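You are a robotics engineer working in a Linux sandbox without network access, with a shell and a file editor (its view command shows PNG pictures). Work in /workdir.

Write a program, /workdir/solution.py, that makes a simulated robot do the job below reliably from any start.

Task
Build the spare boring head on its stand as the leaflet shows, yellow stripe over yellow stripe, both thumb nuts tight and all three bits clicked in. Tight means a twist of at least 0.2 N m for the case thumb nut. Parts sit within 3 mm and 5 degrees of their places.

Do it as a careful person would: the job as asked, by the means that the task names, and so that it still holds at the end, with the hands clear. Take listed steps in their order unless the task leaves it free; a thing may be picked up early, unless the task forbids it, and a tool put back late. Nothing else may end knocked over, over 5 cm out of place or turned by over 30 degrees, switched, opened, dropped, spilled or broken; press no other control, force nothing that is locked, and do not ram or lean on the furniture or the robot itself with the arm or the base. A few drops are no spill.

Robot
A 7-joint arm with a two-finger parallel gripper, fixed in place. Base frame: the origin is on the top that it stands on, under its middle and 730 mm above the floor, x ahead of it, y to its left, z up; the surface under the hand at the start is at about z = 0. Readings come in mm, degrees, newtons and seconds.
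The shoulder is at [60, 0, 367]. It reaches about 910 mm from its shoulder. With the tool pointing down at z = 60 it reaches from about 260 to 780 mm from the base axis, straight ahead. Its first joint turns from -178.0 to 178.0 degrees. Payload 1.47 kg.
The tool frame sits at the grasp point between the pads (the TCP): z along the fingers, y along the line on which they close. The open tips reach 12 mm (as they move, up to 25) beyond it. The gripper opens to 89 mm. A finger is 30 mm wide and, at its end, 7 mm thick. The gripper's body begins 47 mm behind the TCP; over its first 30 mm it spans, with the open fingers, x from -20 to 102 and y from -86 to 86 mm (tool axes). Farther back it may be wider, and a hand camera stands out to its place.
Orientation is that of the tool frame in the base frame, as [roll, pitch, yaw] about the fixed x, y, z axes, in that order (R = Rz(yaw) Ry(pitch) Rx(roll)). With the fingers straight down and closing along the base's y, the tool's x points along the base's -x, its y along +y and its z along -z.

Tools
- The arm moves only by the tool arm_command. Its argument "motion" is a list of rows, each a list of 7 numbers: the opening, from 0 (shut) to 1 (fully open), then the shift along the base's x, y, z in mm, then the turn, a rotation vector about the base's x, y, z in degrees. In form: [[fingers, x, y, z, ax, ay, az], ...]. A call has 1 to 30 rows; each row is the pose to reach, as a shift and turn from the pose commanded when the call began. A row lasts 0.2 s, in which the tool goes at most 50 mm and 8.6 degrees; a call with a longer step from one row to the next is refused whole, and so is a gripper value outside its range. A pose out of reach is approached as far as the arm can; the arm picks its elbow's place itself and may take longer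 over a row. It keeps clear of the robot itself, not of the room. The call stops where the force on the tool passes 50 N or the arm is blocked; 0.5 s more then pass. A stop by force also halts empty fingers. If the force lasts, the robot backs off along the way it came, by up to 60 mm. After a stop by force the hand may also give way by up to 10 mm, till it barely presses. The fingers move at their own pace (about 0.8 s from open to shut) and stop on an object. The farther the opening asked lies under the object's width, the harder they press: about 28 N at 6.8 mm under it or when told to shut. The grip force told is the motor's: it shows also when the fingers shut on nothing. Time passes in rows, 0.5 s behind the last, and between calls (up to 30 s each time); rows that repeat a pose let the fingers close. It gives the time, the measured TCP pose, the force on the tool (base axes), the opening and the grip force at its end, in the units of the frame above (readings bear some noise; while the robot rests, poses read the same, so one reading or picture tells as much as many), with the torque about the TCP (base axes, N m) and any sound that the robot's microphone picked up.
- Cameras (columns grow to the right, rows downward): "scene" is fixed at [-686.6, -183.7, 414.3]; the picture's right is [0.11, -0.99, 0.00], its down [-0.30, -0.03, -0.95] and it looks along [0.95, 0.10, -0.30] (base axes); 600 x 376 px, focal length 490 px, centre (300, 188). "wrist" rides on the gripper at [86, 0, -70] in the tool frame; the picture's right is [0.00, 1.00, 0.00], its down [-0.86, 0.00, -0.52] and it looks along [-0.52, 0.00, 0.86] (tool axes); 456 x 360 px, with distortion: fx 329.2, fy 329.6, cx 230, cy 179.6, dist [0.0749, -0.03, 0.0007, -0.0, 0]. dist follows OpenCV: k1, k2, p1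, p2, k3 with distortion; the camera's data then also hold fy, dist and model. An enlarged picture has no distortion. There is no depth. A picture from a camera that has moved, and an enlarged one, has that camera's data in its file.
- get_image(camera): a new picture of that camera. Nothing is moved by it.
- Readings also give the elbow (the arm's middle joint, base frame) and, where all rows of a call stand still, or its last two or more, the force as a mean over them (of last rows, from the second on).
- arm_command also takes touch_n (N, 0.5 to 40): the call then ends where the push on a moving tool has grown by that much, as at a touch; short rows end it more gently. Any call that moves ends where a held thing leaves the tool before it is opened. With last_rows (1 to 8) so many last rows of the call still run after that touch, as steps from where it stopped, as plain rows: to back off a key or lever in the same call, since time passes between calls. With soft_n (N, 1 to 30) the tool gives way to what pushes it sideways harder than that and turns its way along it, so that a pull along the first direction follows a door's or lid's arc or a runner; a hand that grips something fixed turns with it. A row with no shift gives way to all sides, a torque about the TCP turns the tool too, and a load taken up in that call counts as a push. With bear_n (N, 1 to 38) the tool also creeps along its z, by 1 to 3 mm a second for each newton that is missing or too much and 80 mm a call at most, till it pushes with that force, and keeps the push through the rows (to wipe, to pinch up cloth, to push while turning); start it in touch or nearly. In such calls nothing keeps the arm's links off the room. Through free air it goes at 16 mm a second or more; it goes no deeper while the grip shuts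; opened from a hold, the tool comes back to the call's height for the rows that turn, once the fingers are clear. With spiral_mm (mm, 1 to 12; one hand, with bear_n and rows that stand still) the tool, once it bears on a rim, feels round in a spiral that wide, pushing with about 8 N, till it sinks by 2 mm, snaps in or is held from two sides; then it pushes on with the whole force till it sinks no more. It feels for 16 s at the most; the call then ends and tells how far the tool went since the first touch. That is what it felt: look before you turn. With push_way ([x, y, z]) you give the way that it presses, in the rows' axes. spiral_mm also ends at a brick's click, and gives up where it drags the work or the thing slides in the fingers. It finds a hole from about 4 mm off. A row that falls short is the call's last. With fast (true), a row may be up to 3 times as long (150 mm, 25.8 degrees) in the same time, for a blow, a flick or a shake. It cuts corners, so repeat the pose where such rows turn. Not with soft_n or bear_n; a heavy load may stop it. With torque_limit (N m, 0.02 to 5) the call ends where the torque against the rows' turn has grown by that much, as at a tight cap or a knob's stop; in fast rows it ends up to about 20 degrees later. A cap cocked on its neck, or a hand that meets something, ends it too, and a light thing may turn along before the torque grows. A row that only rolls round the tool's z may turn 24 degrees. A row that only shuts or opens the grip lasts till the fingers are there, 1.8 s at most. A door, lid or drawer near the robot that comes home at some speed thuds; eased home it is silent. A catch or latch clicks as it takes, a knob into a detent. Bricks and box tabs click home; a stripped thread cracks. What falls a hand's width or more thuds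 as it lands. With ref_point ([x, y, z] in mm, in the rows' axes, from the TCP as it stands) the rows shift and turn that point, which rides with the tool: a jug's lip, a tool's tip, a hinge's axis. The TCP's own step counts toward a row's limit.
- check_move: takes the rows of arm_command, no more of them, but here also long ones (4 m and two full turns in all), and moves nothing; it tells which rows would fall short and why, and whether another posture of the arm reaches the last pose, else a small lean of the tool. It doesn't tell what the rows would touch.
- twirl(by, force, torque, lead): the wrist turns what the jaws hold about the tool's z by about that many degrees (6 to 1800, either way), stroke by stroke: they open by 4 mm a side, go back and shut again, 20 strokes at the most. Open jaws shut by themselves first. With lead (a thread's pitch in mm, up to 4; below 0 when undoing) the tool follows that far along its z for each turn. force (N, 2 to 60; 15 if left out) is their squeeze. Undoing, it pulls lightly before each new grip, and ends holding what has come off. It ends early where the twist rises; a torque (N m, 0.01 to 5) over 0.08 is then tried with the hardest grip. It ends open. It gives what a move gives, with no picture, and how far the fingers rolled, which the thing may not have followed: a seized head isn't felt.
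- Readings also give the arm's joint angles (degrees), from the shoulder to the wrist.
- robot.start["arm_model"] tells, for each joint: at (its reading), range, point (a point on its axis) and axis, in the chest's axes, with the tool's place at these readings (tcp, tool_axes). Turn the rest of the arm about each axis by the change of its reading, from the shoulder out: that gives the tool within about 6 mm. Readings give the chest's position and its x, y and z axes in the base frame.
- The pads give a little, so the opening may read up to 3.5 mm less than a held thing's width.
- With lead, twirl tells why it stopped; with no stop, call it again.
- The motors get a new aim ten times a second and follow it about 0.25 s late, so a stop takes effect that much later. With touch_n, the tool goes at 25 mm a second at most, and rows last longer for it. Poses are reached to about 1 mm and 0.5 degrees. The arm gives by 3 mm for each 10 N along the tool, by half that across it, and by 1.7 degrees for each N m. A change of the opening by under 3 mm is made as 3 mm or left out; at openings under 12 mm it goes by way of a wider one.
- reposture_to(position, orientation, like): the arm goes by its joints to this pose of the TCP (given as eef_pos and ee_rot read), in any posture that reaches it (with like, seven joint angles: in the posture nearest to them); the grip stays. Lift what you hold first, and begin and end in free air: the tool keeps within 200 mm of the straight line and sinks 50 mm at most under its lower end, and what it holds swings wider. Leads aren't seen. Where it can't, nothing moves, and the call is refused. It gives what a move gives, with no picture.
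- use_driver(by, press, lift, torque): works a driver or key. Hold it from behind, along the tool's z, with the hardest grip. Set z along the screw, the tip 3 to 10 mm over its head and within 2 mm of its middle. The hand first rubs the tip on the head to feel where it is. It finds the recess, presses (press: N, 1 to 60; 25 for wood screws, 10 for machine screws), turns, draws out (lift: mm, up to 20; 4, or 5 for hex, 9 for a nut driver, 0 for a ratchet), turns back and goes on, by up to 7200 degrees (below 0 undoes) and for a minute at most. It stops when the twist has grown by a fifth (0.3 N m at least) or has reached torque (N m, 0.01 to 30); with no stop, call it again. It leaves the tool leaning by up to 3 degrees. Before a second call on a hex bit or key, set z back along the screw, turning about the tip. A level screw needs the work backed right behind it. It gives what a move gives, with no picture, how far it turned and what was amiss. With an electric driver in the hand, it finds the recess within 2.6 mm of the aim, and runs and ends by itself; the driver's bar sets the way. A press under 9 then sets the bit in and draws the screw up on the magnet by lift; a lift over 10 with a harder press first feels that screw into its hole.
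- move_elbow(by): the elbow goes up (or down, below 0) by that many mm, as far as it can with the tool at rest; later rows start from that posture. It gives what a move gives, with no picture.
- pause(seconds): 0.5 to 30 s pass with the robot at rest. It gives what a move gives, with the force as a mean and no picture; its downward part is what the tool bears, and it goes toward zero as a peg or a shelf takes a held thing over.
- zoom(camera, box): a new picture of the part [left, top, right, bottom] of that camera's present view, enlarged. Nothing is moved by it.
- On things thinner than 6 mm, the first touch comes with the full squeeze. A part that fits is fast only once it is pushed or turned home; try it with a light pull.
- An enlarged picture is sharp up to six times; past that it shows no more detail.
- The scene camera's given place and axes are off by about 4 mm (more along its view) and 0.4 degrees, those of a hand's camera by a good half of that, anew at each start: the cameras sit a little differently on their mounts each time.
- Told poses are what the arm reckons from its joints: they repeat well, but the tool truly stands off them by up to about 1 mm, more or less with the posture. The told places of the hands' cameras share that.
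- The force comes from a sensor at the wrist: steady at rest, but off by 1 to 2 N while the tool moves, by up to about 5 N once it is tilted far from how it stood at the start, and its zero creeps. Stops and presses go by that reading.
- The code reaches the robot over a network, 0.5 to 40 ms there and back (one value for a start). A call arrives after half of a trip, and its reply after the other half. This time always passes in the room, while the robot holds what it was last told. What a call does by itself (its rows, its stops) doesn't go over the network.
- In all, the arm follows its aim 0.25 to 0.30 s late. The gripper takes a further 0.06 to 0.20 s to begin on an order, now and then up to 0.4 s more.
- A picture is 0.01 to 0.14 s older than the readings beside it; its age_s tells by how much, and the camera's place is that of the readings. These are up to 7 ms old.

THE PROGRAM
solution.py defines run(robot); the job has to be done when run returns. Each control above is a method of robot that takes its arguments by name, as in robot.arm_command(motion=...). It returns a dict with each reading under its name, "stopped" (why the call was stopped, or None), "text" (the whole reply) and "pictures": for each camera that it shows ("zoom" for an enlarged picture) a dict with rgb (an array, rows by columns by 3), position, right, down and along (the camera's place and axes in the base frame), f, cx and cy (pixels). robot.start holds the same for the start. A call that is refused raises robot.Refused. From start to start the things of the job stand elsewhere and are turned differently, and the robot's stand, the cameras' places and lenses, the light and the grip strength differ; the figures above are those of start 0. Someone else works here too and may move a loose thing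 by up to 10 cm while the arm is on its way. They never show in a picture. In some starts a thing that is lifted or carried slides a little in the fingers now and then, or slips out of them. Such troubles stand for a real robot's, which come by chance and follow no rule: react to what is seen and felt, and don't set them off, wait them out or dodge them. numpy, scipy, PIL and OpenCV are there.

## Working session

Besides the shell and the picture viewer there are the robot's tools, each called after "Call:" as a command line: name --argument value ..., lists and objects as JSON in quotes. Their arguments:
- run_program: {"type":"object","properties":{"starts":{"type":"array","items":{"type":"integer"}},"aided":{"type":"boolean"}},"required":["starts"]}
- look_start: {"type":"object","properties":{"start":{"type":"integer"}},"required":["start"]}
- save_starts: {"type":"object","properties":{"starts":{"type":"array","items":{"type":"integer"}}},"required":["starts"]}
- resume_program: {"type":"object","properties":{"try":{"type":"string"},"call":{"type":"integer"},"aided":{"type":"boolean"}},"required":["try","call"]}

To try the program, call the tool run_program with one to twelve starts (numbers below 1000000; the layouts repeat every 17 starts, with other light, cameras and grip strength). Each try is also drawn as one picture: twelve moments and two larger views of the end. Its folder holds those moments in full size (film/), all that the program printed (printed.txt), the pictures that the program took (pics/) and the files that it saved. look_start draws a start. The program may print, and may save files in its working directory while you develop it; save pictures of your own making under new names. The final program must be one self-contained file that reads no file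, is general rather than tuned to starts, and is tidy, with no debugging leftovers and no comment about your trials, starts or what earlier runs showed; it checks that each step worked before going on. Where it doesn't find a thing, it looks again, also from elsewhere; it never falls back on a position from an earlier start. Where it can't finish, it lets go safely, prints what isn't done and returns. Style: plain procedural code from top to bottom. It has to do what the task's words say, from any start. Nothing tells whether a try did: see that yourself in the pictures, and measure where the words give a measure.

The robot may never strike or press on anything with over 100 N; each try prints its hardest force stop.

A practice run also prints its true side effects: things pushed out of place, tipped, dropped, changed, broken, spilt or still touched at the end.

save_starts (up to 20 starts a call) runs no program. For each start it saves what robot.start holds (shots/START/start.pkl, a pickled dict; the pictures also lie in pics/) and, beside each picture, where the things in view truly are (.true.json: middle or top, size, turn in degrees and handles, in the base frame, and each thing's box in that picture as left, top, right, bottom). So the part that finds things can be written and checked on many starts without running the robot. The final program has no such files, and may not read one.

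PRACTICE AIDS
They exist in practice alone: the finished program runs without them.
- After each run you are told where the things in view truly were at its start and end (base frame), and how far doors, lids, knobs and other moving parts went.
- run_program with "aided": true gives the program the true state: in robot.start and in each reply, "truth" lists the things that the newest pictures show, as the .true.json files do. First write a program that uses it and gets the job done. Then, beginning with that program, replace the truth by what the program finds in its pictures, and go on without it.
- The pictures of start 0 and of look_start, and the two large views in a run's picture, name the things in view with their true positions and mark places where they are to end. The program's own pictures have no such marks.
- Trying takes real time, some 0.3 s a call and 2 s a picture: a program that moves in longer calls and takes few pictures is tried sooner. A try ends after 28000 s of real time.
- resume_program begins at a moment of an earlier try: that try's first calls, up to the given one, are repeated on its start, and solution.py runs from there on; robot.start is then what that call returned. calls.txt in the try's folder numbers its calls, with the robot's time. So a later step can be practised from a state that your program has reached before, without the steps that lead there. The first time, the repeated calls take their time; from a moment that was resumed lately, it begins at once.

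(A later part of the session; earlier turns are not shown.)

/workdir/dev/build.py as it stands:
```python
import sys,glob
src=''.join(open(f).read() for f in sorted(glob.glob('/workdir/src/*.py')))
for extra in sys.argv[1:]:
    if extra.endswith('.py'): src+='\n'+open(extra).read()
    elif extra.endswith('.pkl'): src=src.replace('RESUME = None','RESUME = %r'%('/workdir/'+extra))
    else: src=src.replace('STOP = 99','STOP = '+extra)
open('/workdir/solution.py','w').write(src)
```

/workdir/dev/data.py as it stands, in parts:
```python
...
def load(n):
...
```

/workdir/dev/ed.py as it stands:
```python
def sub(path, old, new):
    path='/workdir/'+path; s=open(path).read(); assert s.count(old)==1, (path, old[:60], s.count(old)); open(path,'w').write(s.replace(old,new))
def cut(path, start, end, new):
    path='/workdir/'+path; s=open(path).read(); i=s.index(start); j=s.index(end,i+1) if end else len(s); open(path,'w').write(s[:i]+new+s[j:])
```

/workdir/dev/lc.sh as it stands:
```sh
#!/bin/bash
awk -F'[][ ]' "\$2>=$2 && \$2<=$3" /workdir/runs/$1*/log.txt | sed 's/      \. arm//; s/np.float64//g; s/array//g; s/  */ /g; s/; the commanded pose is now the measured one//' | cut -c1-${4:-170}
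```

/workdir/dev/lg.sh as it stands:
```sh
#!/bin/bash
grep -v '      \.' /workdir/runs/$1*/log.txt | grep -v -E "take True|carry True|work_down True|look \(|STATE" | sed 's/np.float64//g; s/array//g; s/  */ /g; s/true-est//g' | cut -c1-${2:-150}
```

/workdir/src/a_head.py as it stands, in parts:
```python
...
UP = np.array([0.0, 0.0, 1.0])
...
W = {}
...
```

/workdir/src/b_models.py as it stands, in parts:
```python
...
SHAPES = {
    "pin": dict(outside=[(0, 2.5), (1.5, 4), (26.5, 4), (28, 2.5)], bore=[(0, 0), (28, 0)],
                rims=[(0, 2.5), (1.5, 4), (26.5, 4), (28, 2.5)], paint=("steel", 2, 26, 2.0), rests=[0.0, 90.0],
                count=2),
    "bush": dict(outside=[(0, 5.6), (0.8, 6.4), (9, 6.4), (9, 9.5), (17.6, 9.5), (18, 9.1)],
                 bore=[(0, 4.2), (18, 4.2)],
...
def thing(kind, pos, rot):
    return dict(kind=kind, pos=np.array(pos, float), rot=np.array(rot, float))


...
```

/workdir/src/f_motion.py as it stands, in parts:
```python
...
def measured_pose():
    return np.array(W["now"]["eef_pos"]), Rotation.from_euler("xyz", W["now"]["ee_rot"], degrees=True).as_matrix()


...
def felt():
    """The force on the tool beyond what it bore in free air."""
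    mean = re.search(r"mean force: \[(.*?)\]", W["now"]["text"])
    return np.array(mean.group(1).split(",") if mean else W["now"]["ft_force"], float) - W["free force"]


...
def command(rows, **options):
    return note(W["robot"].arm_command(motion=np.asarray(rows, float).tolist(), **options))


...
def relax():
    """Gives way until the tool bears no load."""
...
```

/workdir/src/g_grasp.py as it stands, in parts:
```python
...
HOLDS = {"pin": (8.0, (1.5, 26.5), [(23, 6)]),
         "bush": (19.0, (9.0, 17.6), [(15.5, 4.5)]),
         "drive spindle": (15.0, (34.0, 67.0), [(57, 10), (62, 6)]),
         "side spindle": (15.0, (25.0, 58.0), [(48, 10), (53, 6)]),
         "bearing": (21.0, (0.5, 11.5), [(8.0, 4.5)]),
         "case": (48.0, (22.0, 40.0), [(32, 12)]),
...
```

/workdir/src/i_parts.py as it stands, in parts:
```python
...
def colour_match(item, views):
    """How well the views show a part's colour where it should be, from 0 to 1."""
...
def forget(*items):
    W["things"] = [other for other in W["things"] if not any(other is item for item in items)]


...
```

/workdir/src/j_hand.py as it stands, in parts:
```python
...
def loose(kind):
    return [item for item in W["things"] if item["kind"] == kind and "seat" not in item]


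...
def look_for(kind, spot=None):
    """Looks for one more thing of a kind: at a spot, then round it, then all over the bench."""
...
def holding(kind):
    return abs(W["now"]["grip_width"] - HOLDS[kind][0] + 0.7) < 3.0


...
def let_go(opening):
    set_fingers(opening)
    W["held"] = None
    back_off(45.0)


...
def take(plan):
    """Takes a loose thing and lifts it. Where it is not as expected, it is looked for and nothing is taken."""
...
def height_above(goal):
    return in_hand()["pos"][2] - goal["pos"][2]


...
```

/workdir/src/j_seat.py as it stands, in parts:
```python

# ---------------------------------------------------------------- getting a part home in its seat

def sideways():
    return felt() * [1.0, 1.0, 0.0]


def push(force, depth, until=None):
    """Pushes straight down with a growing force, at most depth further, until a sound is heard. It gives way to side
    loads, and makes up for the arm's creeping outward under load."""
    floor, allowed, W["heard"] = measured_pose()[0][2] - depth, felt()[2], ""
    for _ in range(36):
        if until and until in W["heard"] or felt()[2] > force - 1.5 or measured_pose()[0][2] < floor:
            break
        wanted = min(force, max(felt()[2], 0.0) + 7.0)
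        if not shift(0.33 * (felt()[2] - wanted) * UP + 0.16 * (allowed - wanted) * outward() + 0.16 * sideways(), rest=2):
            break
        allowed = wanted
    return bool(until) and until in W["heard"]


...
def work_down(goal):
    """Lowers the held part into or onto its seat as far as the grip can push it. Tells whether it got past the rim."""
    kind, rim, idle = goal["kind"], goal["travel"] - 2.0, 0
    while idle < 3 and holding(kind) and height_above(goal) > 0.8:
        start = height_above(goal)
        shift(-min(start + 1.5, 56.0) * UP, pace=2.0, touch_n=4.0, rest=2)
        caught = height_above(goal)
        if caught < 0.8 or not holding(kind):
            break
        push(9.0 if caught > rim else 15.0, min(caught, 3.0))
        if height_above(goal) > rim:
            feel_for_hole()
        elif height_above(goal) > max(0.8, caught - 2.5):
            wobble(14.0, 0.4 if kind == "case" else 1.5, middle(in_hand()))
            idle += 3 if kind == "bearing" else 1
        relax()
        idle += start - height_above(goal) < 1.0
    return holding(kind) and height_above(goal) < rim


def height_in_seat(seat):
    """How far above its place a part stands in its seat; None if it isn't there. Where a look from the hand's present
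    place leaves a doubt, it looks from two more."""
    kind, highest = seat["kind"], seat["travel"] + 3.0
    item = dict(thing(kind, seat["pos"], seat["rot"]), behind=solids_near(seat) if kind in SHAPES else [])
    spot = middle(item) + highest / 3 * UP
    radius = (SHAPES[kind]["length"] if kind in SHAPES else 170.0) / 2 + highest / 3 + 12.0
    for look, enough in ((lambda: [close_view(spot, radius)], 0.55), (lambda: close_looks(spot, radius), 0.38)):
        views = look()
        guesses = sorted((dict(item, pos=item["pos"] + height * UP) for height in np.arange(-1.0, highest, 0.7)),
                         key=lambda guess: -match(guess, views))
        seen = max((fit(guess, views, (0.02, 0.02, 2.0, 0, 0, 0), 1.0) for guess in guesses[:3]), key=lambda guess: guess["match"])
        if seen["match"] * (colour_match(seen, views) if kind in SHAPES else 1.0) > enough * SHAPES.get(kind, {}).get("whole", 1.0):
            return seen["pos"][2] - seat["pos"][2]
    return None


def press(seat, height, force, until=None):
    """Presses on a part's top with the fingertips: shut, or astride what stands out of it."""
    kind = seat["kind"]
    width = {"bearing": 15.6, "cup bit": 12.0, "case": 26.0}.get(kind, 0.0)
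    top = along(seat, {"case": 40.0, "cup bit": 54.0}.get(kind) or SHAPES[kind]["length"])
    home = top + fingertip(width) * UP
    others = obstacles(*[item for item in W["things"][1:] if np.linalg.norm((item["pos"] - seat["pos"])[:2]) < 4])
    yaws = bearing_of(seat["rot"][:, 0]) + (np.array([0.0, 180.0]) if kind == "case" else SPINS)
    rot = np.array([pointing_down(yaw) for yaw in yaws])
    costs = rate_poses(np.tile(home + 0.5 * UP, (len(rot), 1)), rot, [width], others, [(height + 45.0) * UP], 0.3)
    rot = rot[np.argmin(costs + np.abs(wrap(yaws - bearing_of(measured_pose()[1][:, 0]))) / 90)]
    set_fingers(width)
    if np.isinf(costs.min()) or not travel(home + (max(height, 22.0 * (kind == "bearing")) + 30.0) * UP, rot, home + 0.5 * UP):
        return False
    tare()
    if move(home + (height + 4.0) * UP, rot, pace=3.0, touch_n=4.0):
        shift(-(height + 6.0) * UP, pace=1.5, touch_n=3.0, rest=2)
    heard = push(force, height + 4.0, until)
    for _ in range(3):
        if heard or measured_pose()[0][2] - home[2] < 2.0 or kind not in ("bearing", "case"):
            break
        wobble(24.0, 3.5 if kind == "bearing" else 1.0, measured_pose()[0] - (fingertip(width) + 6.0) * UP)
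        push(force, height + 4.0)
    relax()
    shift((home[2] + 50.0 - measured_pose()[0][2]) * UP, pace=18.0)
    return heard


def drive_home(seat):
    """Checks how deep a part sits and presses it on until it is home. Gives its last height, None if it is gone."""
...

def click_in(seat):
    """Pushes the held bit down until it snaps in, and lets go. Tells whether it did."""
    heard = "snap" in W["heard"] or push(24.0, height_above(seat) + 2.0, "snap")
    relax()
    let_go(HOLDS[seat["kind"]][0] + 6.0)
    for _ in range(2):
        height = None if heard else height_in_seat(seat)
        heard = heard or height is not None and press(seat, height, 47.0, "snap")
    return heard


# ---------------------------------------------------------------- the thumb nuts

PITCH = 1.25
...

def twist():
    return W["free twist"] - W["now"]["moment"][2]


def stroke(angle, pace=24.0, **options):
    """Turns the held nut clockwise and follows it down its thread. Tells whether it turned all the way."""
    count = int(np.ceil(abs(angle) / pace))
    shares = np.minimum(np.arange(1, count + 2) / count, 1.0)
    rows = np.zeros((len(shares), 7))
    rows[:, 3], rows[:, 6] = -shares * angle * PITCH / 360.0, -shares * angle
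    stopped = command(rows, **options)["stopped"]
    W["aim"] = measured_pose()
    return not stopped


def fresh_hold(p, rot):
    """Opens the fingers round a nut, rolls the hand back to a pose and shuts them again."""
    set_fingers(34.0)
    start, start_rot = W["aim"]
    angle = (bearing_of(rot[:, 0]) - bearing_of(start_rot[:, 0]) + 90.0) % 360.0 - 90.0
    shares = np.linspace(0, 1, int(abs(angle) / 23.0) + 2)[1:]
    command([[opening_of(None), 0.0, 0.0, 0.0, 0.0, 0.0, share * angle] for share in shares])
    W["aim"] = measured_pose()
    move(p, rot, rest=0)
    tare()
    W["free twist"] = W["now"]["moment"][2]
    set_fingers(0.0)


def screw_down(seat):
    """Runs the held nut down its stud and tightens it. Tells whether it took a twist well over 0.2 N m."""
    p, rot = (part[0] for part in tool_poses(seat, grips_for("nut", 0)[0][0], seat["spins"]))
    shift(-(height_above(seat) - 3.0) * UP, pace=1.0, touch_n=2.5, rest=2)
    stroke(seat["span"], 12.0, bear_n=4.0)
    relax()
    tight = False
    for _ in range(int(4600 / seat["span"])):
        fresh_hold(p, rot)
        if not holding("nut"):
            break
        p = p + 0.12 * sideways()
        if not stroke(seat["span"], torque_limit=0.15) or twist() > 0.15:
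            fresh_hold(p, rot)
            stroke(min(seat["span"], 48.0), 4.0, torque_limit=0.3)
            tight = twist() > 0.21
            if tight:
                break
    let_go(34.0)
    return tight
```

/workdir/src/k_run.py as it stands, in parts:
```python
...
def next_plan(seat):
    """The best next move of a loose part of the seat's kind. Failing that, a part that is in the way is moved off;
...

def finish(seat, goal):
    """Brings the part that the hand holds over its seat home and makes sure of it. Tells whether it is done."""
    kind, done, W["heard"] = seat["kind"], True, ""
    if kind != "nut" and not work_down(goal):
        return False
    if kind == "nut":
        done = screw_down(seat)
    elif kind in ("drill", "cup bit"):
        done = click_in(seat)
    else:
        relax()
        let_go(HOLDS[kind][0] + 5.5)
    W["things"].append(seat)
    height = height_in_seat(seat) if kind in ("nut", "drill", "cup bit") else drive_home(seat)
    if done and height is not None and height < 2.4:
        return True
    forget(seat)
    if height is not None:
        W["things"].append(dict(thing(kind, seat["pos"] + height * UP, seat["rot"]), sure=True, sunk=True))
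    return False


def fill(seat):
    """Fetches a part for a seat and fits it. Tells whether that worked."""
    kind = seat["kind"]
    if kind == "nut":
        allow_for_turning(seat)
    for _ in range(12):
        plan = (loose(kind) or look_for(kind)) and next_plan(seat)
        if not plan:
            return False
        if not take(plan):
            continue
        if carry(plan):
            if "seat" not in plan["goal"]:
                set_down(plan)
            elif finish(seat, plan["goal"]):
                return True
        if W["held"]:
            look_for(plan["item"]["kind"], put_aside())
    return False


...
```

```bash
cd /workdir && dev/lc.sh 039 871 882; dev/lc.sh 039 896 935; ls runs/039_start1/*.jpg
```

```text
[871 1189s] [424.6, -55.4, 182.3] F [-0.1 -0.3 -0.3] Mz -0.01 w 9.9
[872 1190s] {'touch_n': 5.0} [424.4, -55.4, 163.4] F [0. 0.1 0. ] Mz -0.01 w 9.9
[872 1192s] carry True
[873 1192s] {'touch_n': 4.0} [425.0, -55.5, 142.9] F [-0.3 0.3 0.8] Mz 0.01 w 9.9 touch
[874 1195s] [424.7, -55.5, 142.8] F [-0.1 0.8 4.2] Mz 0.01 w 9.9
[875 1196s] [424.8, -55.6, 142.6] F [-1.3 0.9 8.5] Mz 0.0 w 9.9
[876 1198s] [424.5, -55.1, 141.9] F [-1.9 0.5 11.2] Mz 0.0 w 9.9 heard: snap
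[877 1199s] [424.8, -54.9, 141.8] F [-3.9 0.4 15.8] Mz 0.01 w 9.9
[878 1200s] [424.6, -55.0, 141.8] F [-0.1 0.7 4.1] Mz 0.0 w 9.9
[879 1201s] [423.9, -54.9, 141.5] F [0.5 0.3 0.3] Mz 0.01 w 9.9
[879 1202s] work_down True
[880 1202s] [423.7, -54.9, 141.3] F [-0.3 0.3 0. ] Mz 0.0 w 15.6
[881 1204s] [423.5, -55.1, 186.4] F [-0.1 0. 0.4] Mz 0.0 w 15.6
[881 1205s] click_in True
[882 1205s] height 1.0 0.65 SEAT true-est [-1.5 0.2 0. ] tilt 0 vs 0.0
[882 1205s] FILLED drill
[882 1205s] STATE 15 drill real 263
[882 1205s] plan ('drill', ([ 286. , -197.9, 34.1]), 0, ([ 0., 30., 0., 5.]), True, (3.2))
[896 1222s] [376.7, -55.4, 182.5] F [ 0.4 -0.3 -0.2] Mz 0.01 w 9.9
[897 1222s] {'touch_n': 5.0} [376.5, -55.3, 163.7] F [ 0. -0.2 0.3] Mz 0.0 w 9.9
[897 1224s] carry True
[898 1224s] {'touch_n': 4.0} [376.2, -55.1, 142.0] F [ 0.1 -0.2 -0.5] Mz 0.01 w 9.9 heard: snap touch
[898 1228s] work_down True
[899 1228s] [376.3, -55.1, 142.5] F [ 0.1 -0.1 0.4] Mz 0.01 w 15.6
[900 1229s] [376.7, -55.3, 187.6] F [-0.3 -0.1 0.9] Mz -0.01 w 15.6
[900 1230s] click_in True
[901 1230s] height 0.2 0.66 SEAT true-est [-0.5 0.1 0. ] tilt 0 vs 0.0
[901 1230s] FILLED drill
[901 1230s] STATE 16 cup bit real 281
[901 1230s] plan ('cup bit', ([207.2, 9. , 11.6]), 75, ([-20. , 49.5, -4. , 7.2]), True, (11.7))
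[902 1230s] [376.5, -55.3, 187.3] F [-0.4 0. 1. ] Mz 0.01 w 44.9
[903 1235s] . rep [213.0, -79.6, 70.0] F [-0.3 -2.6 0.1] Mz -0.18 w 44.9 q [ 43 -68 -121 146 -41 68 -120] dq 1
[904 1238s] look ((0.58), ([ 0.3, 2.9, -1.7]), 'true-est [-0.5 -0.9 2.1] tilt 75 vs 75.1')
[905 1238s] [214.5, -79.7, 70.2] F [-0.4 -2.5 0.1] Mz -0.21 w 44.9
[906 1239s] {'touch_n': 6.0} [210.7, -21.8, 30.3] F [-0.2 -0.3 -0.2] Mz -0.22 w 44.9
[907 1243s] {'touch_n': 3.0} [209.8, -19.9, 28.1] F [-0.1 -0.1 -0.2] Mz -0.21 w 44.9
[908 1244s] [209.9, -20.0, 28.1] F [ 0.1 -0.2 0.1] Mz -0.22 w 34.7
[909 1246s] [209.8, -20.1, 50.2] F [ 0.2 0.1 -1.4] Mz -0.15 w 34.7
[910 1247s] [209.9, -19.4, 78.5] F [ 0. 0.6 -1.3] Mz -0.18 w 34.7
[910 1249s] take True
[911 1249s] . rep [409.7, -59.9, 204.9] F [ 0.8 1.9 -0.7] Mz -0.03 w 34.7 q [ 1 4 -8 133 -5 63 -12] dq 8
[912 1252s] hold True 0.5 5 fit-nom [-0. -0. 0.6] 0.2 NOM true-est [1.5 0. 1.7] tilt 1 vs 0.3 NOW true-est [1.5 0. 1.7] tilt 1 vs 0.3
[913 1252s] [410.0, -60.0, 196.7] F [ 1.1 2.2 -0.9] Mz -0.02 w 34.7
[914 1254s] {'touch_n': 5.0} [410.0, -60.0, 177.1] F [-0.5 -0.1 0.1] Mz -0.01 w 34.7
[914 1255s] carry True
[915 1255s] {'touch_n': 4.0} [410.5, -60.1, 171.6] F [-0.8 0.1 1.3] Mz -0.02 w 34.7 touch
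[916 1257s] [410.3, -60.1, 171.6] F [-0. 0.2 5.2] Mz -0.03 w 34.7
[917 1258s] [410.2, -60.0, 171.6] F [-0.3 -0.6 9.6] Mz -0.02 w 34.7
[918 1259s] [410.4, -60.0, 171.6] F [-2. -0.6 14.8] Mz -0.03 w 34.7
[919 1260s] {'bear_n': 14.0} [410.0, -60.2, 171.2] F [-1.8 0.3 14.5] Mz -0.02 w 34.7
[919 1267s] wobbled to 106.5
[920 1267s] [409.4, -60.1, 171.3] F [ 0.8 -0.1 3.2] Mz -0.02 w 34.7
[921 1268s] [409.4, -60.1, 171.0] F [-0.4 -0.3 0.3] Mz -0.03 w 34.7
[922 1269s] {'touch_n': 4.0} [409.2, -60.5, 156.5] F [-0.6 -0.1 0.9] Mz -0.03 w 34.7 touch
[923 1272s] [408.1, -60.4, 154.7] F [ 1.3 -0.2 1.1] Mz -0.04 w 34.7
[923 1273s] work_down True
[924 1273s] [408.0, -60.3, 154.2] F [1.1 0. 5.4] Mz -0.03 w 34.7
[925 1274s] [407.4, -60.0, 152.9] F [ 0.5 -0.4 7.7] Mz -0.01 w 34.7 heard: snap
[926 1276s] [407.6, -60.2, 152.9] F [-0.2 -0.3 4. ] Mz -0.01 w 34.7
[927 1277s] [407.8, -60.7, 153.1] F [-1.6 1.2 -1. ] Mz -0.02 w 34.7
[928 1278s] [408.7, -60.9, 153.4] F [-0.3 -0.2 1.2] Mz -0.03 w 41.5
[929 1279s] [423.4, -58.6, 195.9] F [-0.5 0.1 1. ] Mz -0.02 w 41.5
[929 1280s] click_in True
[931 1280s] [423.3, -58.8, 195.7] F [-0.4 0.2 1.1] Mz -0.01 w 88.7
[932 1282s] . rep [433.7, -61.4, 254.0] F [-1. 0.7 0.8] Mz -0.01 w 88.7 q [ -9 -12 -1 142 0 49 -9] dq 1
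[934 1284s] . rep [417.2, -124.1, 241.1] F [-1. -0.5 1.2] Mz -0.06 w 88.7 q [-19 -3 -7 135 13 59 42] dq 7
[935 1285s] height None 0.46 SEAT true-est [-0.5 0.2 0. ] tilt 0 vs 0.0
runs/039_start1/v0679_hold.jpg
runs/039_start1/v0755_height.jpg
runs/039_start1/v0767_hold.jpg
runs/039_start1/v0859_height.jpg
runs/039_start1/v0870_hold.jpg
runs/039_start1/v0882_height.jpg
runs/039_start1/v0895_hold.jpg
runs/039_start1/v0901_height.jpg
runs/039_start1/v0912_hold.jpg
runs/039_start1/v0935_height.jpg
```

View /workdir/runs/039_start1/v0935_height.jpg

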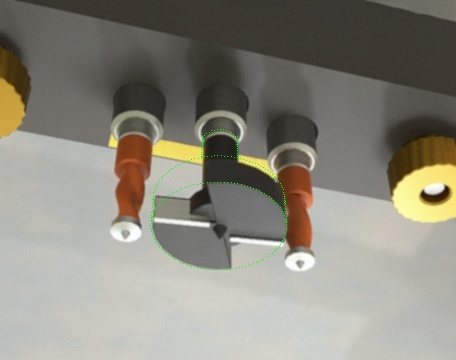

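```bash
cd /workdir && python3 - <<'E'
import sys; sys.path.insert(0,'dev')
from ed import *
sub('src/j_seat.py','''        if seen["match"] * (colour_match(seen, views) if kind in SHAPES else 1.0) > enough * SHAPES.get(kind, {}).get("whole", 1.0):
''','''        colour = colour_match(seen, views) if kind in ("bush", "bearing", "nut", "drill") else 1.0
        if seen["match"] * colour > enough * (0.8 if kind in ("case", "cup bit") else 1.0):
''')
sub('src/j_seat.py','''    floor, allowed, W["heard"] = measured_pose()[0][2] - depth, felt()[2], ""
    for _ in range(36):
        if until and until in W["heard"] or felt()[2] > force - 1.5 or measured_pose()[0][2] < floor:
''','''    floor, allowed = measured_pose()[0][2] - depth, felt()[2]
    for _ in range(36):
        if snapped() or felt()[2] > force - 1.5 or measured_pose()[0][2] < floor:
''')
sub('src/j_seat.py','''def push(force, depth, until=None):
    """Pushes straight down with a growing force, at most depth further, until a sound is heard. It gives way to side
    loads, and makes up for the arm's creeping outward under load."""''','''def snapped():
    return "snap" in W["heard"]


def push(force, depth):
    """Pushes straight down with a growing force, at most depth further or until a bit snaps in. It gives way to side
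    loads, and makes up for the arm's creeping outward under load."""''')
sub('src/j_seat.py','''        allowed = wanted
    return bool(until) and until in W["heard"]
''','''        allowed = wanted
''')
sub('src/j_seat.py','while idle < 3 and holding(kind) and height_above(goal) > 0.8:','while idle < 3 and holding(kind) and height_above(goal) > 0.8 and not snapped():')
sub('src/j_seat.py','elif height_above(goal) > max(0.8, caught - 2.5):','elif height_above(goal) > max(0.8, caught - 2.5) and not snapped():')
sub('src/j_seat.py','def press(seat, height, force, until=None):','def press(seat, height, force):')
sub('src/j_seat.py','''home + 0.5 * UP):
        return False
''','''home + 0.5 * UP):
        return
''')
sub('src/j_seat.py','    heard = push(force, height + 4.0, until)\n','    push(force, height + 4.0)\n')
sub('src/j_seat.py','if heard or measured_pose()[0][2] - home[2] < 2.0','if measured_pose()[0][2] - home[2] < 2.0')
sub('src/j_seat.py','pace=18.0)\n    return heard\n','pace=18.0)\n')
cut('src/j_seat.py','def click_in','# ------','''def click_in(seat):
    """Pushes the held bit down until it snaps in, if need be with the fingertips on its top. Tells whether it did."""
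    push(24.0, height_above(seat) + 3.0)
    relax()
    let_go(HOLDS[seat["kind"]][0] + 6.0)
    for _ in range(2):
        height = None if snapped() else height_in_seat(seat)
        if height is not None:
            press(seat, height, 47.0)
    return snapped()


''')
cut('src/k_run.py','def finish','def fill','''def finish(seat, goal):
    """Brings the part that the hand holds over its seat home and makes sure of it. Tells whether it is done."""
    kind, done = seat["kind"], True
    if kind != "nut" and not work_down(goal):
        return False
    W["things"].append(seat)
    if kind == "nut":
        done = screw_down(seat)
    elif kind in ("drill", "cup bit"):
        done = click_in(seat)
    else:
        relax()
        let_go(HOLDS[kind][0] + 5.5)
    height = height_in_seat(seat) if kind in ("nut", "drill", "cup bit") else drive_home(seat)
    if done and height is not None and height < 2.4:
        return True
    forget(seat)
    if height is not None:
        W["things"].append(dict(thing(kind, seat["pos"] + height * UP, seat["rot"]), sure=True, sunk=True, troubles=-9))
    return False


''')
sub('src/k_run.py','''        if not take(plan):
            continue
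''','''        if not take(plan):
            continue
        W["heard"] = ""
''')
E
python3 dev/build.py dev/w.py
```

```text
(no output)
```

Call:
run_program --starts '[3,4]' --aided true

```text
start 3: the program ran to its end; ended at 1608 s after 1351 calls; force stops 0; side effects: none; picture: runs/040_start3/film.png
truly, at the start (base frame, mm): bronze bush middle [251.0, -463.0, 9.0], turned -126.0 degrees; side spindle middle [259.0, -535.0, 30.0], turned 162.0 degrees; needle bearing middle [137.0, -383.0, 6.0], turned -148.0 degrees; bronze bush middle [370.0, -376.0, 9.0], turned 157.0 degrees; drive spindle middle [412.0, -663.0, 34.0], turned -149.0 degrees; needle bearing middle [12.0, -305.0, 6.0], turned -161.0 degrees; bronze bush middle [336.0, -528.0, 9.0], turned 70.0 degrees; side spindle middle [587.0, -588.0, 30.0], turned -65.0 degrees; dowel pin middle [297.0, -429.0, 14.0], turned -134.0 degrees; gear case middle [207.0, -51.0, 20.0], turned 145.0 degrees; case thumb nut middle [261.0, -651.0, 9.0], turned 2.0 degrees; case thumb nut middle [531.0, -636.0, 9.0], turned 95.0 degrees; dowel drill middle [85.0, -237.0, 34.0], turned 46.0 degrees; hinge cup bit middle [204.0, -164.0, 12.0], turned 132.0 degrees; dowel drill middle [46.0, -199.0, 34.0], turned 46.0 degrees; spindle holder middle [454.0, -472.0, 14.0], turned 135.0 degrees
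truly, at the end (base frame, mm): side spindle middle [227.0, -305.0, 80.0], turned 168.0 degrees; drive spindle middle [240.0, -326.0, 75.0], turned -54.0 degrees; side spindle middle [261.0, -339.0, 80.0], turned 176.0 degrees; gear case middle [241.0, -324.0, 76.0], turned 135.0 degrees; case thumb nut middle [290.0, -372.0, 105.0], turned 38.0 degrees; case thumb nut middle [293.0, -371.0, 123.0], turned -110.0 degrees; dowel drill middle [85.0, -237.0, 34.0], turned 46.0 degrees; hinge cup bit middle [204.0, -164.0, 12.0], turned 132.0 degrees; yellow hose plug middle [-236.0, 82.0, 6.0], turned 135.0 degrees
Not done: nut, drill, drill, cup bit

start 4: the program ran to its end; ended at 1139 s after 838 calls; force stops 0; side effects: none; picture: runs/040_start4/film.png
truly, at the start (base frame, mm): bronze bush middle [518.0, 4.0, 9.0], turned 127.0 degrees; side spindle middle [475.0, 201.0, 30.0], turned 54.0 degrees; needle bearing middle [213.0, -339.0, 6.0], turned -151.0 degrees; bronze bush middle [447.0, -82.0, 9.0], turned -150.0 degrees; needle bearing middle [6.0, -206.0, 6.0], turned -116.0 degrees; bronze bush middle [303.0, -170.0, 9.0], turned -101.0 degrees; side spindle middle [457.0, -13.0, 30.0], turned -62.0 degrees; needle bearing middle [79.0, -413.0, 6.0], turned -160.0 degrees; gear case middle [-147.0, -267.0, 20.0], turned -48.0 degrees; case thumb nut middle [299.0, -209.0, 9.0], turned 172.0 degrees; dowel drill middle [71.0, -288.0, 34.0], turned 123.0 degrees; hinge cup bit middle [168.0, -301.0, 12.0], turned 51.0 degrees; dowel drill middle [25.0, -317.0, 34.0], turned 123.0 degrees; spindle holder middle [366.0, 65.0, 14.0], turned -135.0 degrees; leaflet middle [453.0, -310.0, 133.0], turned -135.0 degrees
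truly, at the end (base frame, mm): side spindle middle [232.0, -128.0, 80.0], turned -165.0 degrees; drive spindle middle [220.0, -149.0, 75.0], turned -34.0 degrees; side spindle middle [198.0, -162.0, 80.0], turned -35.0 degrees; gear case middle [218.0, -147.0, 76.0], turned -135.0 degrees; case thumb nut middle [266.0, -99.0, 105.0], turned -109.0 degrees; case thumb nut middle [170.0, -195.0, 105.0], turned -131.0 degrees; dowel drill middle [198.0, -162.0, 120.0], turned 151.0 degrees; hinge cup bit middle [220.0, -149.0, 120.0], turned 51.0 degrees; dowel drill middle [232.0, -128.0, 120.0], turned -127.0 degrees; leaflet middle [453.0, -310.0, 133.0], turned -135.0 degrees; bit holder middle [25.0, -317.0, 11.0], turned -147.0 degrees; spindle holder middle [366.0, 65.0, 14.0], turned -135.0 degrees
The boring head is built.
```

```bash
cd /workdir; ls runs | tail -3
```

```text
039_start1
040_start3
040_start4
```

```bash
cd /workdir && dev/lg.sh 040_start3 130 | grep -v -E "hold True 0.[6-9]|FILLED" | head -90; grep STATE runs/040_start3/log.txt | tail -3
```

```text
[85 49s] calibrate True
[173 147s] inspect True
[180 155s] inspect True
[186 163s] inspect True
[186 163s] BENCH [ 0.4 -1.2 -3.3 -0. -0.1 0. ] stand [ 242.5 -324.1 0. ] -45.08 0.77 None 16 [('bea', (0.59))]
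[186 163s] plan ('pin', ([ 114.5, -328. , 14. ]), 0, ([ 0., 23., 4., 6.]), True, (4.4))
[209 196s] height -1.1 0.64 SEAT  [-0.3 0.9 -0. ] tilt 0 vs 0.0
[209 196s] plan ('pin', ([ 298.4, -428. , 14. ]), 0, ([ 0., 23., -4., 6.]), True, (5.3))
[228 223s] height 0.3 0.84 SEAT  [-0.7 0.2 -0. ] tilt 0 vs 0.0
[228 223s] plan ('bush', ([ 338. , -527.3, 8.9]), 0, ([ 0. , 15.5, 0. , 4.5]), True, (4.4))
[250 259s] wobbled to 45.8
[256 266s] height 0.3 0.8 SEAT  [-1.4 0.2 -0. ] tilt 0 vs 0.0
[256 266s] plan ('bush', ([ 252.4, -462.9, 8.9]), 0, ([ 0. , 15.5, -4. , 4.5]), True, (5.7))
[276 292s] height -0.1 0.92 SEAT  [-0.6 -0.1 -0. ] tilt 0 vs 0.0
[276 292s] plan ('bush', ([ 370.7, -375.8, 8.9]), 180, ([180. , 13.3, 6. , 3.5]), False, (21.9))
[296 322s] plan ('bush', ([ 458.8, -186. , 9. ]), 180, ([-115. , 13.3, -12. , 2.8]), False, (21.3))
[308 341s] REFUSED reposture_to it found no way there; nothing moved
[317 354s] plan ('bush', ([ 458.8, -186. , 9.5]), 90, ([-25. , 13.3, -7. , 3.5]), False, (12.5))
[320 360s] take False
[320 360s] plan ('bush', ([ 459.2, -190.6, 8.8]), 92, ([-40. , 13.3, -7. , 2. ]), False, (16.4))
[339 393s] plan ('bush', ([417.4, -95.8, 9. ]), 0, ([ 0. , 15.5, 0. , 4.5]), True, (4.4))
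[358 424s] wobbled to 47.4
[366 432s] height 0.4 0.74 SEAT  [-0.7 -0.1 1. ] tilt 3 vs 0.0
[366 432s] plan ('drive spindle', ([ 413.3, -662.1, 34. ]), 0, ([10. , 50.5, 0. , 11.8]), True, (7.3))
[385 464s] height -0.8 0.79 SEAT  [-0.4 0.2 -1. ] tilt 0 vs 0.0
[385 464s] plan ('side spindle', ([ 587.7, -587.9, 29.4]), 0, ([-25. , 41.5, -3. , 2. ]), True, (9.4))
[404 504s] height -1.3 0.68 SEAT  [-0.6 -0.1 -0.5] tilt 0 vs 0.0
[404 504s] plan ('side spindle', ([ 259.5, -535. , 29.5]), 0, ([ 0., 48., 0., 10.]), True, (3.8))
[424 532s] height -0.6 0.6 SEAT  [ 0.3 -1.1 -0.5] tilt 2 vs 0.0
[424 532s] plan ('bearing', ([ -39.7, -231.3, 6. ]), 0, ([0. , 8. , 0. , 4.5]), True, (5.5))
[454 578s] wobbled to 99.8
[461 586s] height 24.9 0.82 SEAT  [-0.4 -0.8 25. ] tilt 1 vs 0.0
[490 622s] press None
[491 622s] height -1.5 0.77 SEAT  [-1.4 -0.8 -1. ] tilt 0 vs 0.0
[491 622s] plan ('bearing', ([ 12.8, -304.8, 6. ]), 0, ([0. , 8. , 0. , 4.5]), True, (5.0))
[512 657s] wobbled to 100.1
[518 663s] height 26.2 0.73 SEAT  [-22.6 11.9 -1. ] tilt 0 vs 0.0
[550 703s] press None
[551 703s] height -1.0 0.73 SEAT  [-0.6 -0.1 -1. ] tilt 0 vs 0.0
[551 703s] plan ('bearing', ([ 137.9, -382.9, 6.1]), 0, ([0. , 8. , 0. , 4.5]), True, (4.9))
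[572 738s] wobbled to 100.6
[578 744s] height 25.0 0.7 SEAT  [ 11.3 -22.1 -1. ] tilt 0 vs 0.0
[609 782s] press None
[610 782s] height -1.4 0.79 SEAT  [-0.7 -0.1 -1. ] tilt 0 vs 0.0
[610 782s] plan ('case', ([207. , -50.3, 40. ]), 0, ([-20. , 31. , 0. , 11.8]), True, (8.1))
[634 819s] height -0.4 0.55 SEAT  [-1.5 0.1 0. ] tilt 0 vs 0.0 yaw 0.08
[634 819s] plan ('nut', ([ 262.1, -651.3, 8.9]), 0, ([ 0., 12., 0., 6.]), True, (3.2))
[865 1100s] screw_down False
[866 1100s] height 0.1 0.78 SEAT  [-0.5 0.2 0. ] tilt 0 vs 0.0
[866 1100s] plan ('nut', ([ 290.5, -372.2, 105.1]), 0, ([ 0., 12., 0., 6.]), True, (3.3))
[879 1118s] inspect True
[1078 1293s] look_for False
[1078 1293s] take False
[1078 1293s] plan ('nut', ([ 532.2, -636.3, 8.9]), 0, ([30. , 11.5, -1. , 4.2]), False, (9.5))
[1097 1350s] plan ('nut', ([ 458.8, -186. , 9. ]), 0, ([ 0., 12., 0., 6.]), True, (3.2))
[1147 1411s] screw_down True
[1148 1411s] height 17.6 0.76 SEAT  [-0.5 0.2 0. ] tilt 0 vs 0.0
[1148 1411s] plan ('nut', ([ 290.5, -372.2, 122.6]), 0, ([ 0., 12., 0., 6.]), True, (3.2))
[1187 1461s] screw_down True
[1188 1461s] height -0.0 0.57 SEAT  [-0.5 0.2 0. ] tilt 0 vs 0.0
[1351 1608s] look_for False
[1351 1608s] FAILED nut
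[1351 1608s] END
[610 782s] STATE 11 case real 700
[634 819s] STATE 12 nut real 731
[1188 1461s] STATE 13 nut real 1279
```

```bash
cd /workdir && dev/lc.sh 040_start3 648 866 | grep -E "torque|bear" | cut -c1-130 | awk 'NR<4 || (NR>9 && NR<34)'; dev/lc.sh 040_start4 0 999 | grep -E "torque.*stopped" | cut -c1-130
```

```text
[650 841s] {'bear_n': 4.0} [290.0, -371.9, 134.6] F [-1.3 2.9 5.8] Mz 0.05 w 25.2
[658 854s] {'torque_limit': 0.15} [290.4, -371.7, 126.1] F [-0.1 3.8 1.4] Mz 0.04 w 25.5
[663 862s] {'torque_limit': 0.15} [290.0, -372.0, 125.8] F [-3. 1.2 0.3] Mz 0.02 w 25.2
[698 917s] {'torque_limit': 0.15} [289.6, -372.4, 126.0] F [-1. -3.7 -0.2] Mz 0.01 w 26.0
[703 924s] {'torque_limit': 0.15} [290.6, -371.7, 126.5] F [-0.2 4. 0.6] Mz 0.04 w 25.2
[708 933s] {'torque_limit': 0.15} [289.5, -372.4, 126.3] F [-0.7 -4.1 0.3] Mz 0.03 w 26.0
[713 940s] {'torque_limit': 0.15} [290.1, -372.1, 126.5] F [-2.7 0.9 0.7] Mz -0.01 w 25.5
[718 948s] {'torque_limit': 0.15} [290.3, -371.9, 126.2] F [-0.9 -1.2 0.2] Mz -0.03 w 25.2 stopped in row 3: the torque grew by th
[723 953s] {'torque_limit': 0.3} [290.4, -371.7, 126.9] F [0.2 0.7 0.1] Mz -0.08 w 25.2 stopped in row 3: the torque grew by the a
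[728 959s] {'torque_limit': 0.15} [289.8, -372.0, 126.8] F [-1.1 -0.7 0.4] Mz -0.15 w 25.2 stopped in row 2: the torque grew by th
[733 964s] {'torque_limit': 0.3} [290.3, -371.7, 126.9] F [0.2 0.5 0.1] Mz -0.17 w 25.2 stopped in row 3: the torque grew by the a
[738 969s] {'torque_limit': 0.15} [291.5, -371.2, 126.8] F [0.8 1.8 0.3] Mz -0.11 w 25.2 stopped in row 2: the torque grew by the 
[743 974s] {'torque_limit': 0.3} [290.4, -371.7, 126.6] F [-0.2 -0.1 0.4] Mz -0.09 w 25.2 stopped in row 3: the torque grew by the
[748 979s] {'torque_limit': 0.15} [289.7, -371.8, 126.8] F [-0.8 -0.6 0.8] Mz -0.13 w 25.2 stopped in row 2: the torque grew by th
[753 984s] {'torque_limit': 0.3} [291.2, -371.5, 126.7] F [ 0.8 -0.6 0. ] Mz -0.13 w 25.2 stopped in row 2: the torque grew by the
[758 989s] {'torque_limit': 0.15} [290.9, -371.6, 126.6] F [-1. -1.5 -0.4] Mz -0.13 w 25.2 stopped in row 2: the torque grew by th
[763 994s] {'torque_limit': 0.3} [291.0, -371.5, 127.6] F [-0.4 0.8 0.1] Mz -0.08 w 25.2 stopped in row 3: the torque grew by the 
[768 999s] {'torque_limit': 0.15} [290.5, -371.7, 127.4] F [-1.8 -1. 0.7] Mz -0.08 w 25.2 stopped in row 2: the torque grew by the
[773 1004s] {'torque_limit': 0.3} [290.7, -371.9, 127.0] F [-0.6 0.7 0.1] Mz -0.07 w 25.2 stopped in row 2: the torque grew by the
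[778 1009s] {'torque_limit': 0.15} [290.4, -372.0, 126.8] F [-1.4 -1.1 0.2] Mz -0.05 w 25.2 stopped in row 2: the torque grew by t
[783 1014s] {'torque_limit': 0.3} [290.2, -372.0, 126.9] F [ 0.1 -1. -0.3] Mz -0.11 w 25.2 stopped in row 2: the torque grew by th
[788 1020s] {'torque_limit': 0.15} [291.0, -371.7, 126.7] F [-0.1 0.1 0.6] Mz -0.05 w 25.2 stopped in row 2: the torque grew by th
[793 1025s] {'torque_limit': 0.3} [291.1, -371.6, 126.6] F [0.1 0.5 0.8] Mz -0.04 w 25.2 stopped in row 3: the torque grew by the 
[798 1030s] {'torque_limit': 0.15} [290.5, -371.6, 127.5] F [-0.9 -0.5 1.2] Mz -0.01 w 25.2 stopped in row 2: the torque grew by t
[803 1035s] {'torque_limit': 0.3} [291.1, -371.3, 127.4] F [ 0.1 0.2 -0.1] Mz -0.11 w 25.2 stopped in row 2: the torque grew by th
[808 1040s] {'torque_limit': 0.15} [290.8, -371.5, 127.3] F [-1. -1.4 -0.2] Mz -0.04 w 25.2 stopped in row 2: the torque grew by t
[813 1045s] {'torque_limit': 0.3} [290.9, -371.4, 127.1] F [ 0. -0.1 0. ] Mz -0.13 w 25.2 stopped in row 2: the torque grew by the
[651 852s] {'torque_limit': 0.15} [265.8, -99.3, 126.4] F [-0.9 -0.2 0.5] Mz -0.16 w 25.2 stopped in row 8: the torque grew by the
[656 860s] {'torque_limit': 0.3} [265.8, -99.3, 126.8] F [-0.2 -0.2 -0.3] Mz -0.18 w 25.2 stopped in row 3: the torque grew by the
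[661 866s] {'torque_limit': 0.15} [266.5, -98.2, 127.2] F [ 0.9 -0.1 -0.3] Mz -0.16 w 25.2 stopped in row 2: the torque grew by th
[666 870s] {'torque_limit': 0.3} [266.2, -98.2, 126.6] F [-1.1 0.1 1.1] Mz -0.2 w 25.2 stopped in row 3: the torque grew by the am
[749 1001s] {'torque_limit': 0.15} [170.3, -194.6, 126.7] F [4.3 0.3 0.2] Mz -0.01 w 25.7 stopped in row 8: the torque grew by the
[754 1009s] {'torque_limit': 0.3} [170.3, -195.2, 127.7] F [0.4 0.4 0.2] Mz -0.22 w 25.2 stopped in row 6: the torque grew by the 
```

```bash
cd /workdir && python3 - <<'E'
import sys; sys.path.insert(0,'dev')
from ed import *
cut('src/j_seat.py','def twist','def stroke','')
sub('src/j_seat.py','''Tells whether it turned all the way."""''','''Tells whether the twist ended that."""''')
sub('src/j_seat.py','''    stopped = command(rows, **options)["stopped"]
    W["aim"] = measured_pose()
    return not stopped
''','''    reply = command(rows, **options)
    W["aim"] = measured_pose()
    return "torque grew" in reply["text"]
''')
sub('src/j_seat.py','''    W["free twist"] = W["now"]["moment"][2]
''','')
cut('src/j_seat.py','    tight = False\n',None,'''    stops = 0
    for _ in range(int(4600 / seat["span"])):
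        fresh_hold(p, rot)
        if not holding("nut"):
            break
        p = p + 0.12 * sideways()
        ended = stroke(min(seat["span"], 48.0), 4.0, torque_limit=0.32) if stops else stroke(seat["span"], torque_limit=0.15)
        stops = stops + 1 if ended else 0
        if stops == 3:
            break
    let_go(34.0)
    return stops == 3
''')
sub('src/j_seat.py','Tells whether it took a twist well over 0.2 N m."""','Tells whether it bore 0.32 N m twice over."""')
sub('src/k_run.py','''        return True
    forget(seat)
''','''        return True
    if kind == "nut" and height is not None and height < 8.0:
        seat["stuck"] = True
        return False
    forget(seat)
''')
sub('src/k_run.py','plan = (loose(kind) or look_for(kind)) and next_plan(seat)','plan = "stuck" not in seat and (loose(kind) or look_for(kind)) and next_plan(seat)')
E
python3 dev/build.py dev/w.py
```

```text
(no output)
```

Call:
run_program --starts '[0,5,9,12]' --aided true

```text
start 0: the program ran to its end; ended at 518 s after 428 calls; force stops 0; side effects: none; picture: runs/041_start0/film.png
truly, at the start (base frame, mm): bronze bush middle [468.0, 280.0, 9.0], turned 143.0 degrees; side spindle middle [404.0, 293.0, 11.0], turned 126.0 degrees; drive spindle middle [585.0, -86.0, 34.0], turned 40.0 degrees; needle bearing middle [222.0, -326.0, 6.0], turned -20.0 degrees; gear case middle [-50.0, -226.0, 20.0], turned 55.0 degrees; case thumb nut middle [282.0, -204.0, 9.0], turned 119.0 degrees; case thumb nut middle [515.0, 93.0, 9.0], turned -140.0 degrees; dowel drill middle [138.0, -281.0, 34.0], turned 112.0 degrees; hinge cup bit middle [148.0, -380.0, 12.0], turned -149.0 degrees; dowel drill middle [88.0, -301.0, 34.0], turned 112.0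 degrees; spindle holder middle [294.0, 156.0, 14.0], turned -103.0 degrees
truly, at the end (base frame, mm): bronze bush middle [468.0, 280.0, 9.0], turned 143.0 degrees; side spindle middle [404.0, 293.0, 11.0], turned 126.0 degrees; needle bearing middle [348.0, -170.0, 6.0], turned 176.0 degrees; bronze bush middle [369.0, -48.0, 9.0], turned 50.0 degrees; drive spindle middle [585.0, -86.0, 34.0], turned 40.0 degrees; needle bearing middle [392.0, -119.0, 6.0], turned 123.0 degrees; bronze bush middle [362.0, -109.0, 9.0], turned -12.0 degrees; side spindle middle [250.0, 269.0, 30.0], turned -45.0 degrees; needle bearing middle [222.0, -326.0, 6.0], turned -20.0 degrees; dowel pin middle [297.0, -85.0, 58.0], turned -170.0 degrees; dowel pin middle [443.0, 148.0, 4.0], turned 17.0 degrees; gear case middle [-50.0, -226.0, 20.0], turned 55.0 degrees; case thumb nut middle [60.0, -510.0, 9.0], turned 75.0 degrees; case thumb nut middle [515.0, 93.0, 9.0], turned -140.0 degrees; dowel drill middle [138.0, -281.0, 34.0], turned 112.0 degrees; hinge cup bit middle [148.0, -380.0, 12.0], turned -149.0 degrees
Not done: pin, bush, bush, bush, drive spindle, side spindle, side spindle, bearing, bearing, bearing, case, nut, nut, drill, drill, cup bit

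start 5: the program ran to its end; ended at 533 s after 494 calls; force stops 0; side effects: none; picture: runs/041_start5/film.png
truly, at the start (base frame, mm): bronze bush middle [285.0, -180.0, 9.0], turned -20.0 degrees; side spindle middle [411.0, 57.0, 30.0], turned 81.0 degrees; needle bearing middle [51.0, -570.0, 6.0], turned -65.0 degrees; bronze bush middle [341.0, 164.0, 9.0], turned 72.0 degrees; drive spindle middle [303.0, -174.0, 34.0], turned -28.0 degrees; needle bearing middle [-136.0, -477.0, 6.0], turned -83.0 degrees; side spindle middle [429.0, -59.0, 30.0], turned -89.0 degrees; needle bearing middle [-122.0, -418.0, 6.0], turned -46.0 degrees; dowel pin middle [420.0, -99.0, 14.0], turned -158.0 degrees; gear case middle [-129.0, -297.0, 20.0], turned -135.0 degrees; case thumb nut middle [120.0, -392.0, 9.0], turned -88.0 degrees; case thumb nut middle [360.0, -142.0, 9.0], turned 61.0 degrees; dowel drill middle [56.0, -349.0, 34.0], turned 139.0 degrees; hinge cup bit middle [48.0, -477.0, 12.0], turned 167.0 degrees; dowel drill middle [21.0, -389.0, 34.0], turned 139.0 degrees; spindle holder middle [293.0, -11.0, 14.0], turned -136.0 degrees
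truly, at the end (base frame, mm): side spindle middle [411.0, 57.0, 30.0], turned 81.0 degrees; needle bearing middle [51.0, -570.0, 6.0], turned -65.0 degrees; needle bearing middle [-136.0, -477.0, 6.0], turned -83.0 degrees; side spindle middle [429.0, -59.0, 30.0], turned -89.0 degrees; needle bearing middle [-122.0, -418.0, 6.0], turned -46.0 degrees; dowel pin middle [103.0, -244.0, 58.0], turned 45.0 degrees; gear case middle [-129.0, -297.0, 20.0], turned -135.0 degrees; case thumb nut middle [120.0, -392.0, 9.0], turned -88.0 degrees; case thumb nut middle [360.0, -142.0, 9.0], turned 61.0 degrees; dowel drill middle [56.0, -349.0, 34.0], turned 139.0 degrees; hinge cup bit middle [48.0, -477.0, 12.0], turned 167.0 degrees; dowel drill middle [21.0, -389.0, 34.0], turned 139.0 degrees
Not done: bush, drive spindle, side spindle, side spindle, bearing, bearing, bearing, case, nut, nut, drill, drill, cup bit

start 9: the program ran to its end; ended at 1336 s after 1123 calls; force stops 0; side effects: none; picture: runs/041_start9/film.png
truly, at the start (base frame, mm): bronze bush middle [530.0, 122.0, 9.0], turned 86.0 degrees; side spindle middle [349.0, -104.0, 28.0], turned 34.0 degrees; needle bearing middle [234.0, -269.0, 6.0], turned 23.0 degrees; bronze bush middle [408.0, 243.0, 9.0], turned -160.0 degrees; drive spindle middle [415.0, -78.0, 34.0], turned 27.0 degrees; bronze bush middle [207.0, 78.0, 10.0], turned 123.0 degrees; side spindle middle [513.0, 11.0, 30.0], turned 27.0 degrees; needle bearing middle [207.0, -326.0, 6.0], turned -137.0 degrees; gear case middle [-26.0, -220.0, 20.0], turned -125.0 degrees; case thumb nut middle [243.0, 143.0, 9.0], turned -177.0 degrees; case thumb nut middle [420.0, 330.0, 9.0], turned -168.0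 degrees; hinge cup bit middle [-25.0, -409.0, 12.0], turned -150.0 degrees; spindle holder middle [383.0, 83.0, 14.0], turned -135.0 degrees
truly, at the end (base frame, mm): side spindle middle [234.0, -126.0, 80.0], turned -2.0 degrees; needle bearing middle [255.0, -113.0, 104.0], turned 104.0 degrees; bronze bush middle [255.0, -114.0, 56.0], turned -162.0 degrees; drive spindle middle [255.0, -114.0, 75.0], turned 50.0 degrees; needle bearing middle [636.0, -146.0, 6.0], turned 158.0 degrees; side spindle middle [268.0, -92.0, 80.0], turned 87.0 degrees; needle bearing middle [207.0, -326.0, 6.0], turned -137.0 degrees; dowel pin middle [209.0, -138.0, 58.0], turned 71.0 degrees; dowel pin middle [297.0, -85.0, 58.0], turned -108.0 degrees; gear case middle [-26.0, -220.0, 20.0], turned -125.0 degrees; case thumb nut middle [243.0, 143.0, 9.0], turned -177.0 degrees; case thumb nut middle [420.0, 330.0, 9.0], turned -168.0 degrees; dowel drill middle [142.0, -288.0, 34.0], turned 139.0 degrees; leaflet middle [412.0, -324.0, 133.0], turned -131.0 degrees; spindle holder middle [383.0, 83.0, 14.0], turned -135.0 degrees; bit holder middle [106.0, -328.0, 11.0], turned -131.0 degrees
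Not done: bearing, bearing, bearing, case, nut, nut, drill, drill, cup bit

start 12: the program ran to its end; ended at 324 s after 245 calls; force stops 0; side effects: none; picture: runs/041_start12/film.png
truly, at the start (base frame, mm): bronze bush middle [285.0, 733.0, 9.0], turned -112.0 degrees; side spindle middle [377.0, 487.0, 30.0], turned -59.0 degrees; needle bearing middle [172.0, 199.0, 6.0], turned -24.0 degrees; drive spindle middle [373.0, 695.0, 34.0], turned 84.0 degrees; needle bearing middle [193.0, 140.0, 6.0], turned 67.0 degrees; bronze bush middle [163.0, 722.0, 9.0], turned 175.0 degrees; side spindle middle [105.0, 710.0, 30.0], turned 87.0 degrees; needle bearing middle [373.0, 229.0, 6.0], turned 131.0 degrees; case thumb nut middle [409.0, 434.0, 9.0], turned -148.0 degrees; case thumb nut middle [210.0, 540.0, 9.0], turned -172.0 degrees; dowel drill middle [292.0, 241.0, 34.0], turned 176.0 degrees; hinge cup bit middle [402.0, 285.0, 12.0], turned -78.0 degrees; dowel drill middle [288.0, 187.0, 34.0], turned 176.0 degrees; bit holder middle [288.0, 187.0, 11.0], turned -94.0 degrees; leaflet middle [565.0, 338.0, 133.0], turned -85.0 degrees
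truly, at the end (base frame, mm): bronze bush middle [285.0, 733.0, 9.0], turned -112.0 degrees; side spindle middle [377.0, 487.0, 30.0], turned -59.0 degrees; needle bearing middle [172.0, 199.0, 6.0], turned -24.0 degrees; bronze bush middle [536.0, 0.0, 9.0], turned -131.0 degrees; drive spindle middle [373.0, 695.0, 34.0], turned 84.0 degrees; needle bearing middle [193.0, 140.0, 6.0], turned 67.0 degrees; bronze bush middle [163.0, 722.0, 9.0], turned 175.0 degrees; side spindle middle [105.0, 710.0, 30.0], turned 87.0 degrees; needle bearing middle [373.0, 229.0, 6.0], turned 131.0 degrees; gear case middle [60.0, 265.0, 20.0], turned -93.0 degrees; case thumb nut middle [409.0, 434.0, 9.0], turned -148.0 degrees; case thumb nut middle [397.0, 0.0, 9.0], turned 98.0 degrees; dowel drill middle [292.0, 241.0, 34.0], turned 176.0 degrees; hinge cup bit middle [402.0, 285.0, 12.0], turned -78.0 degrees; dowel drill middle [288.0, 187.0, 34.0], turned 176.0 degrees; leaflet middle [565.0, 338.0, 133.0], turned -85.0 degrees
Not done: pin, pin, bush, bush, bush, drive spindle, side spindle, side spindle, bearing, bearing, bearing, case, nut, nut, drill, drill, cup bit
```

```bash
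cd /workdir; for s in 0 12 5; do echo "=== $s"; dev/lg.sh "041_start$s/" 150 | grep -v -E "hold True 0.[6-9]|FILLED|inspect True" | head -36; done
```

```text
=== 0
=== 12
=== 5grep: /workdir/runs/041_start0/*/log.txt: No such file or directory
grep: /workdir/runs/041_start12/*/log.txt: No such file or directory
grep: /workdir/runs/041_start5/*/log.txt: No such file or directory
```

```bash
cd /workdir && dev/lg.sh "041_start9/" 130 | grep -v -E "hold True 0.[6-9]|FILLED|inspect True" | head -90
```

```text
grep: /workdir/runs/041_start9/*/log.txt: No such file or directory
```

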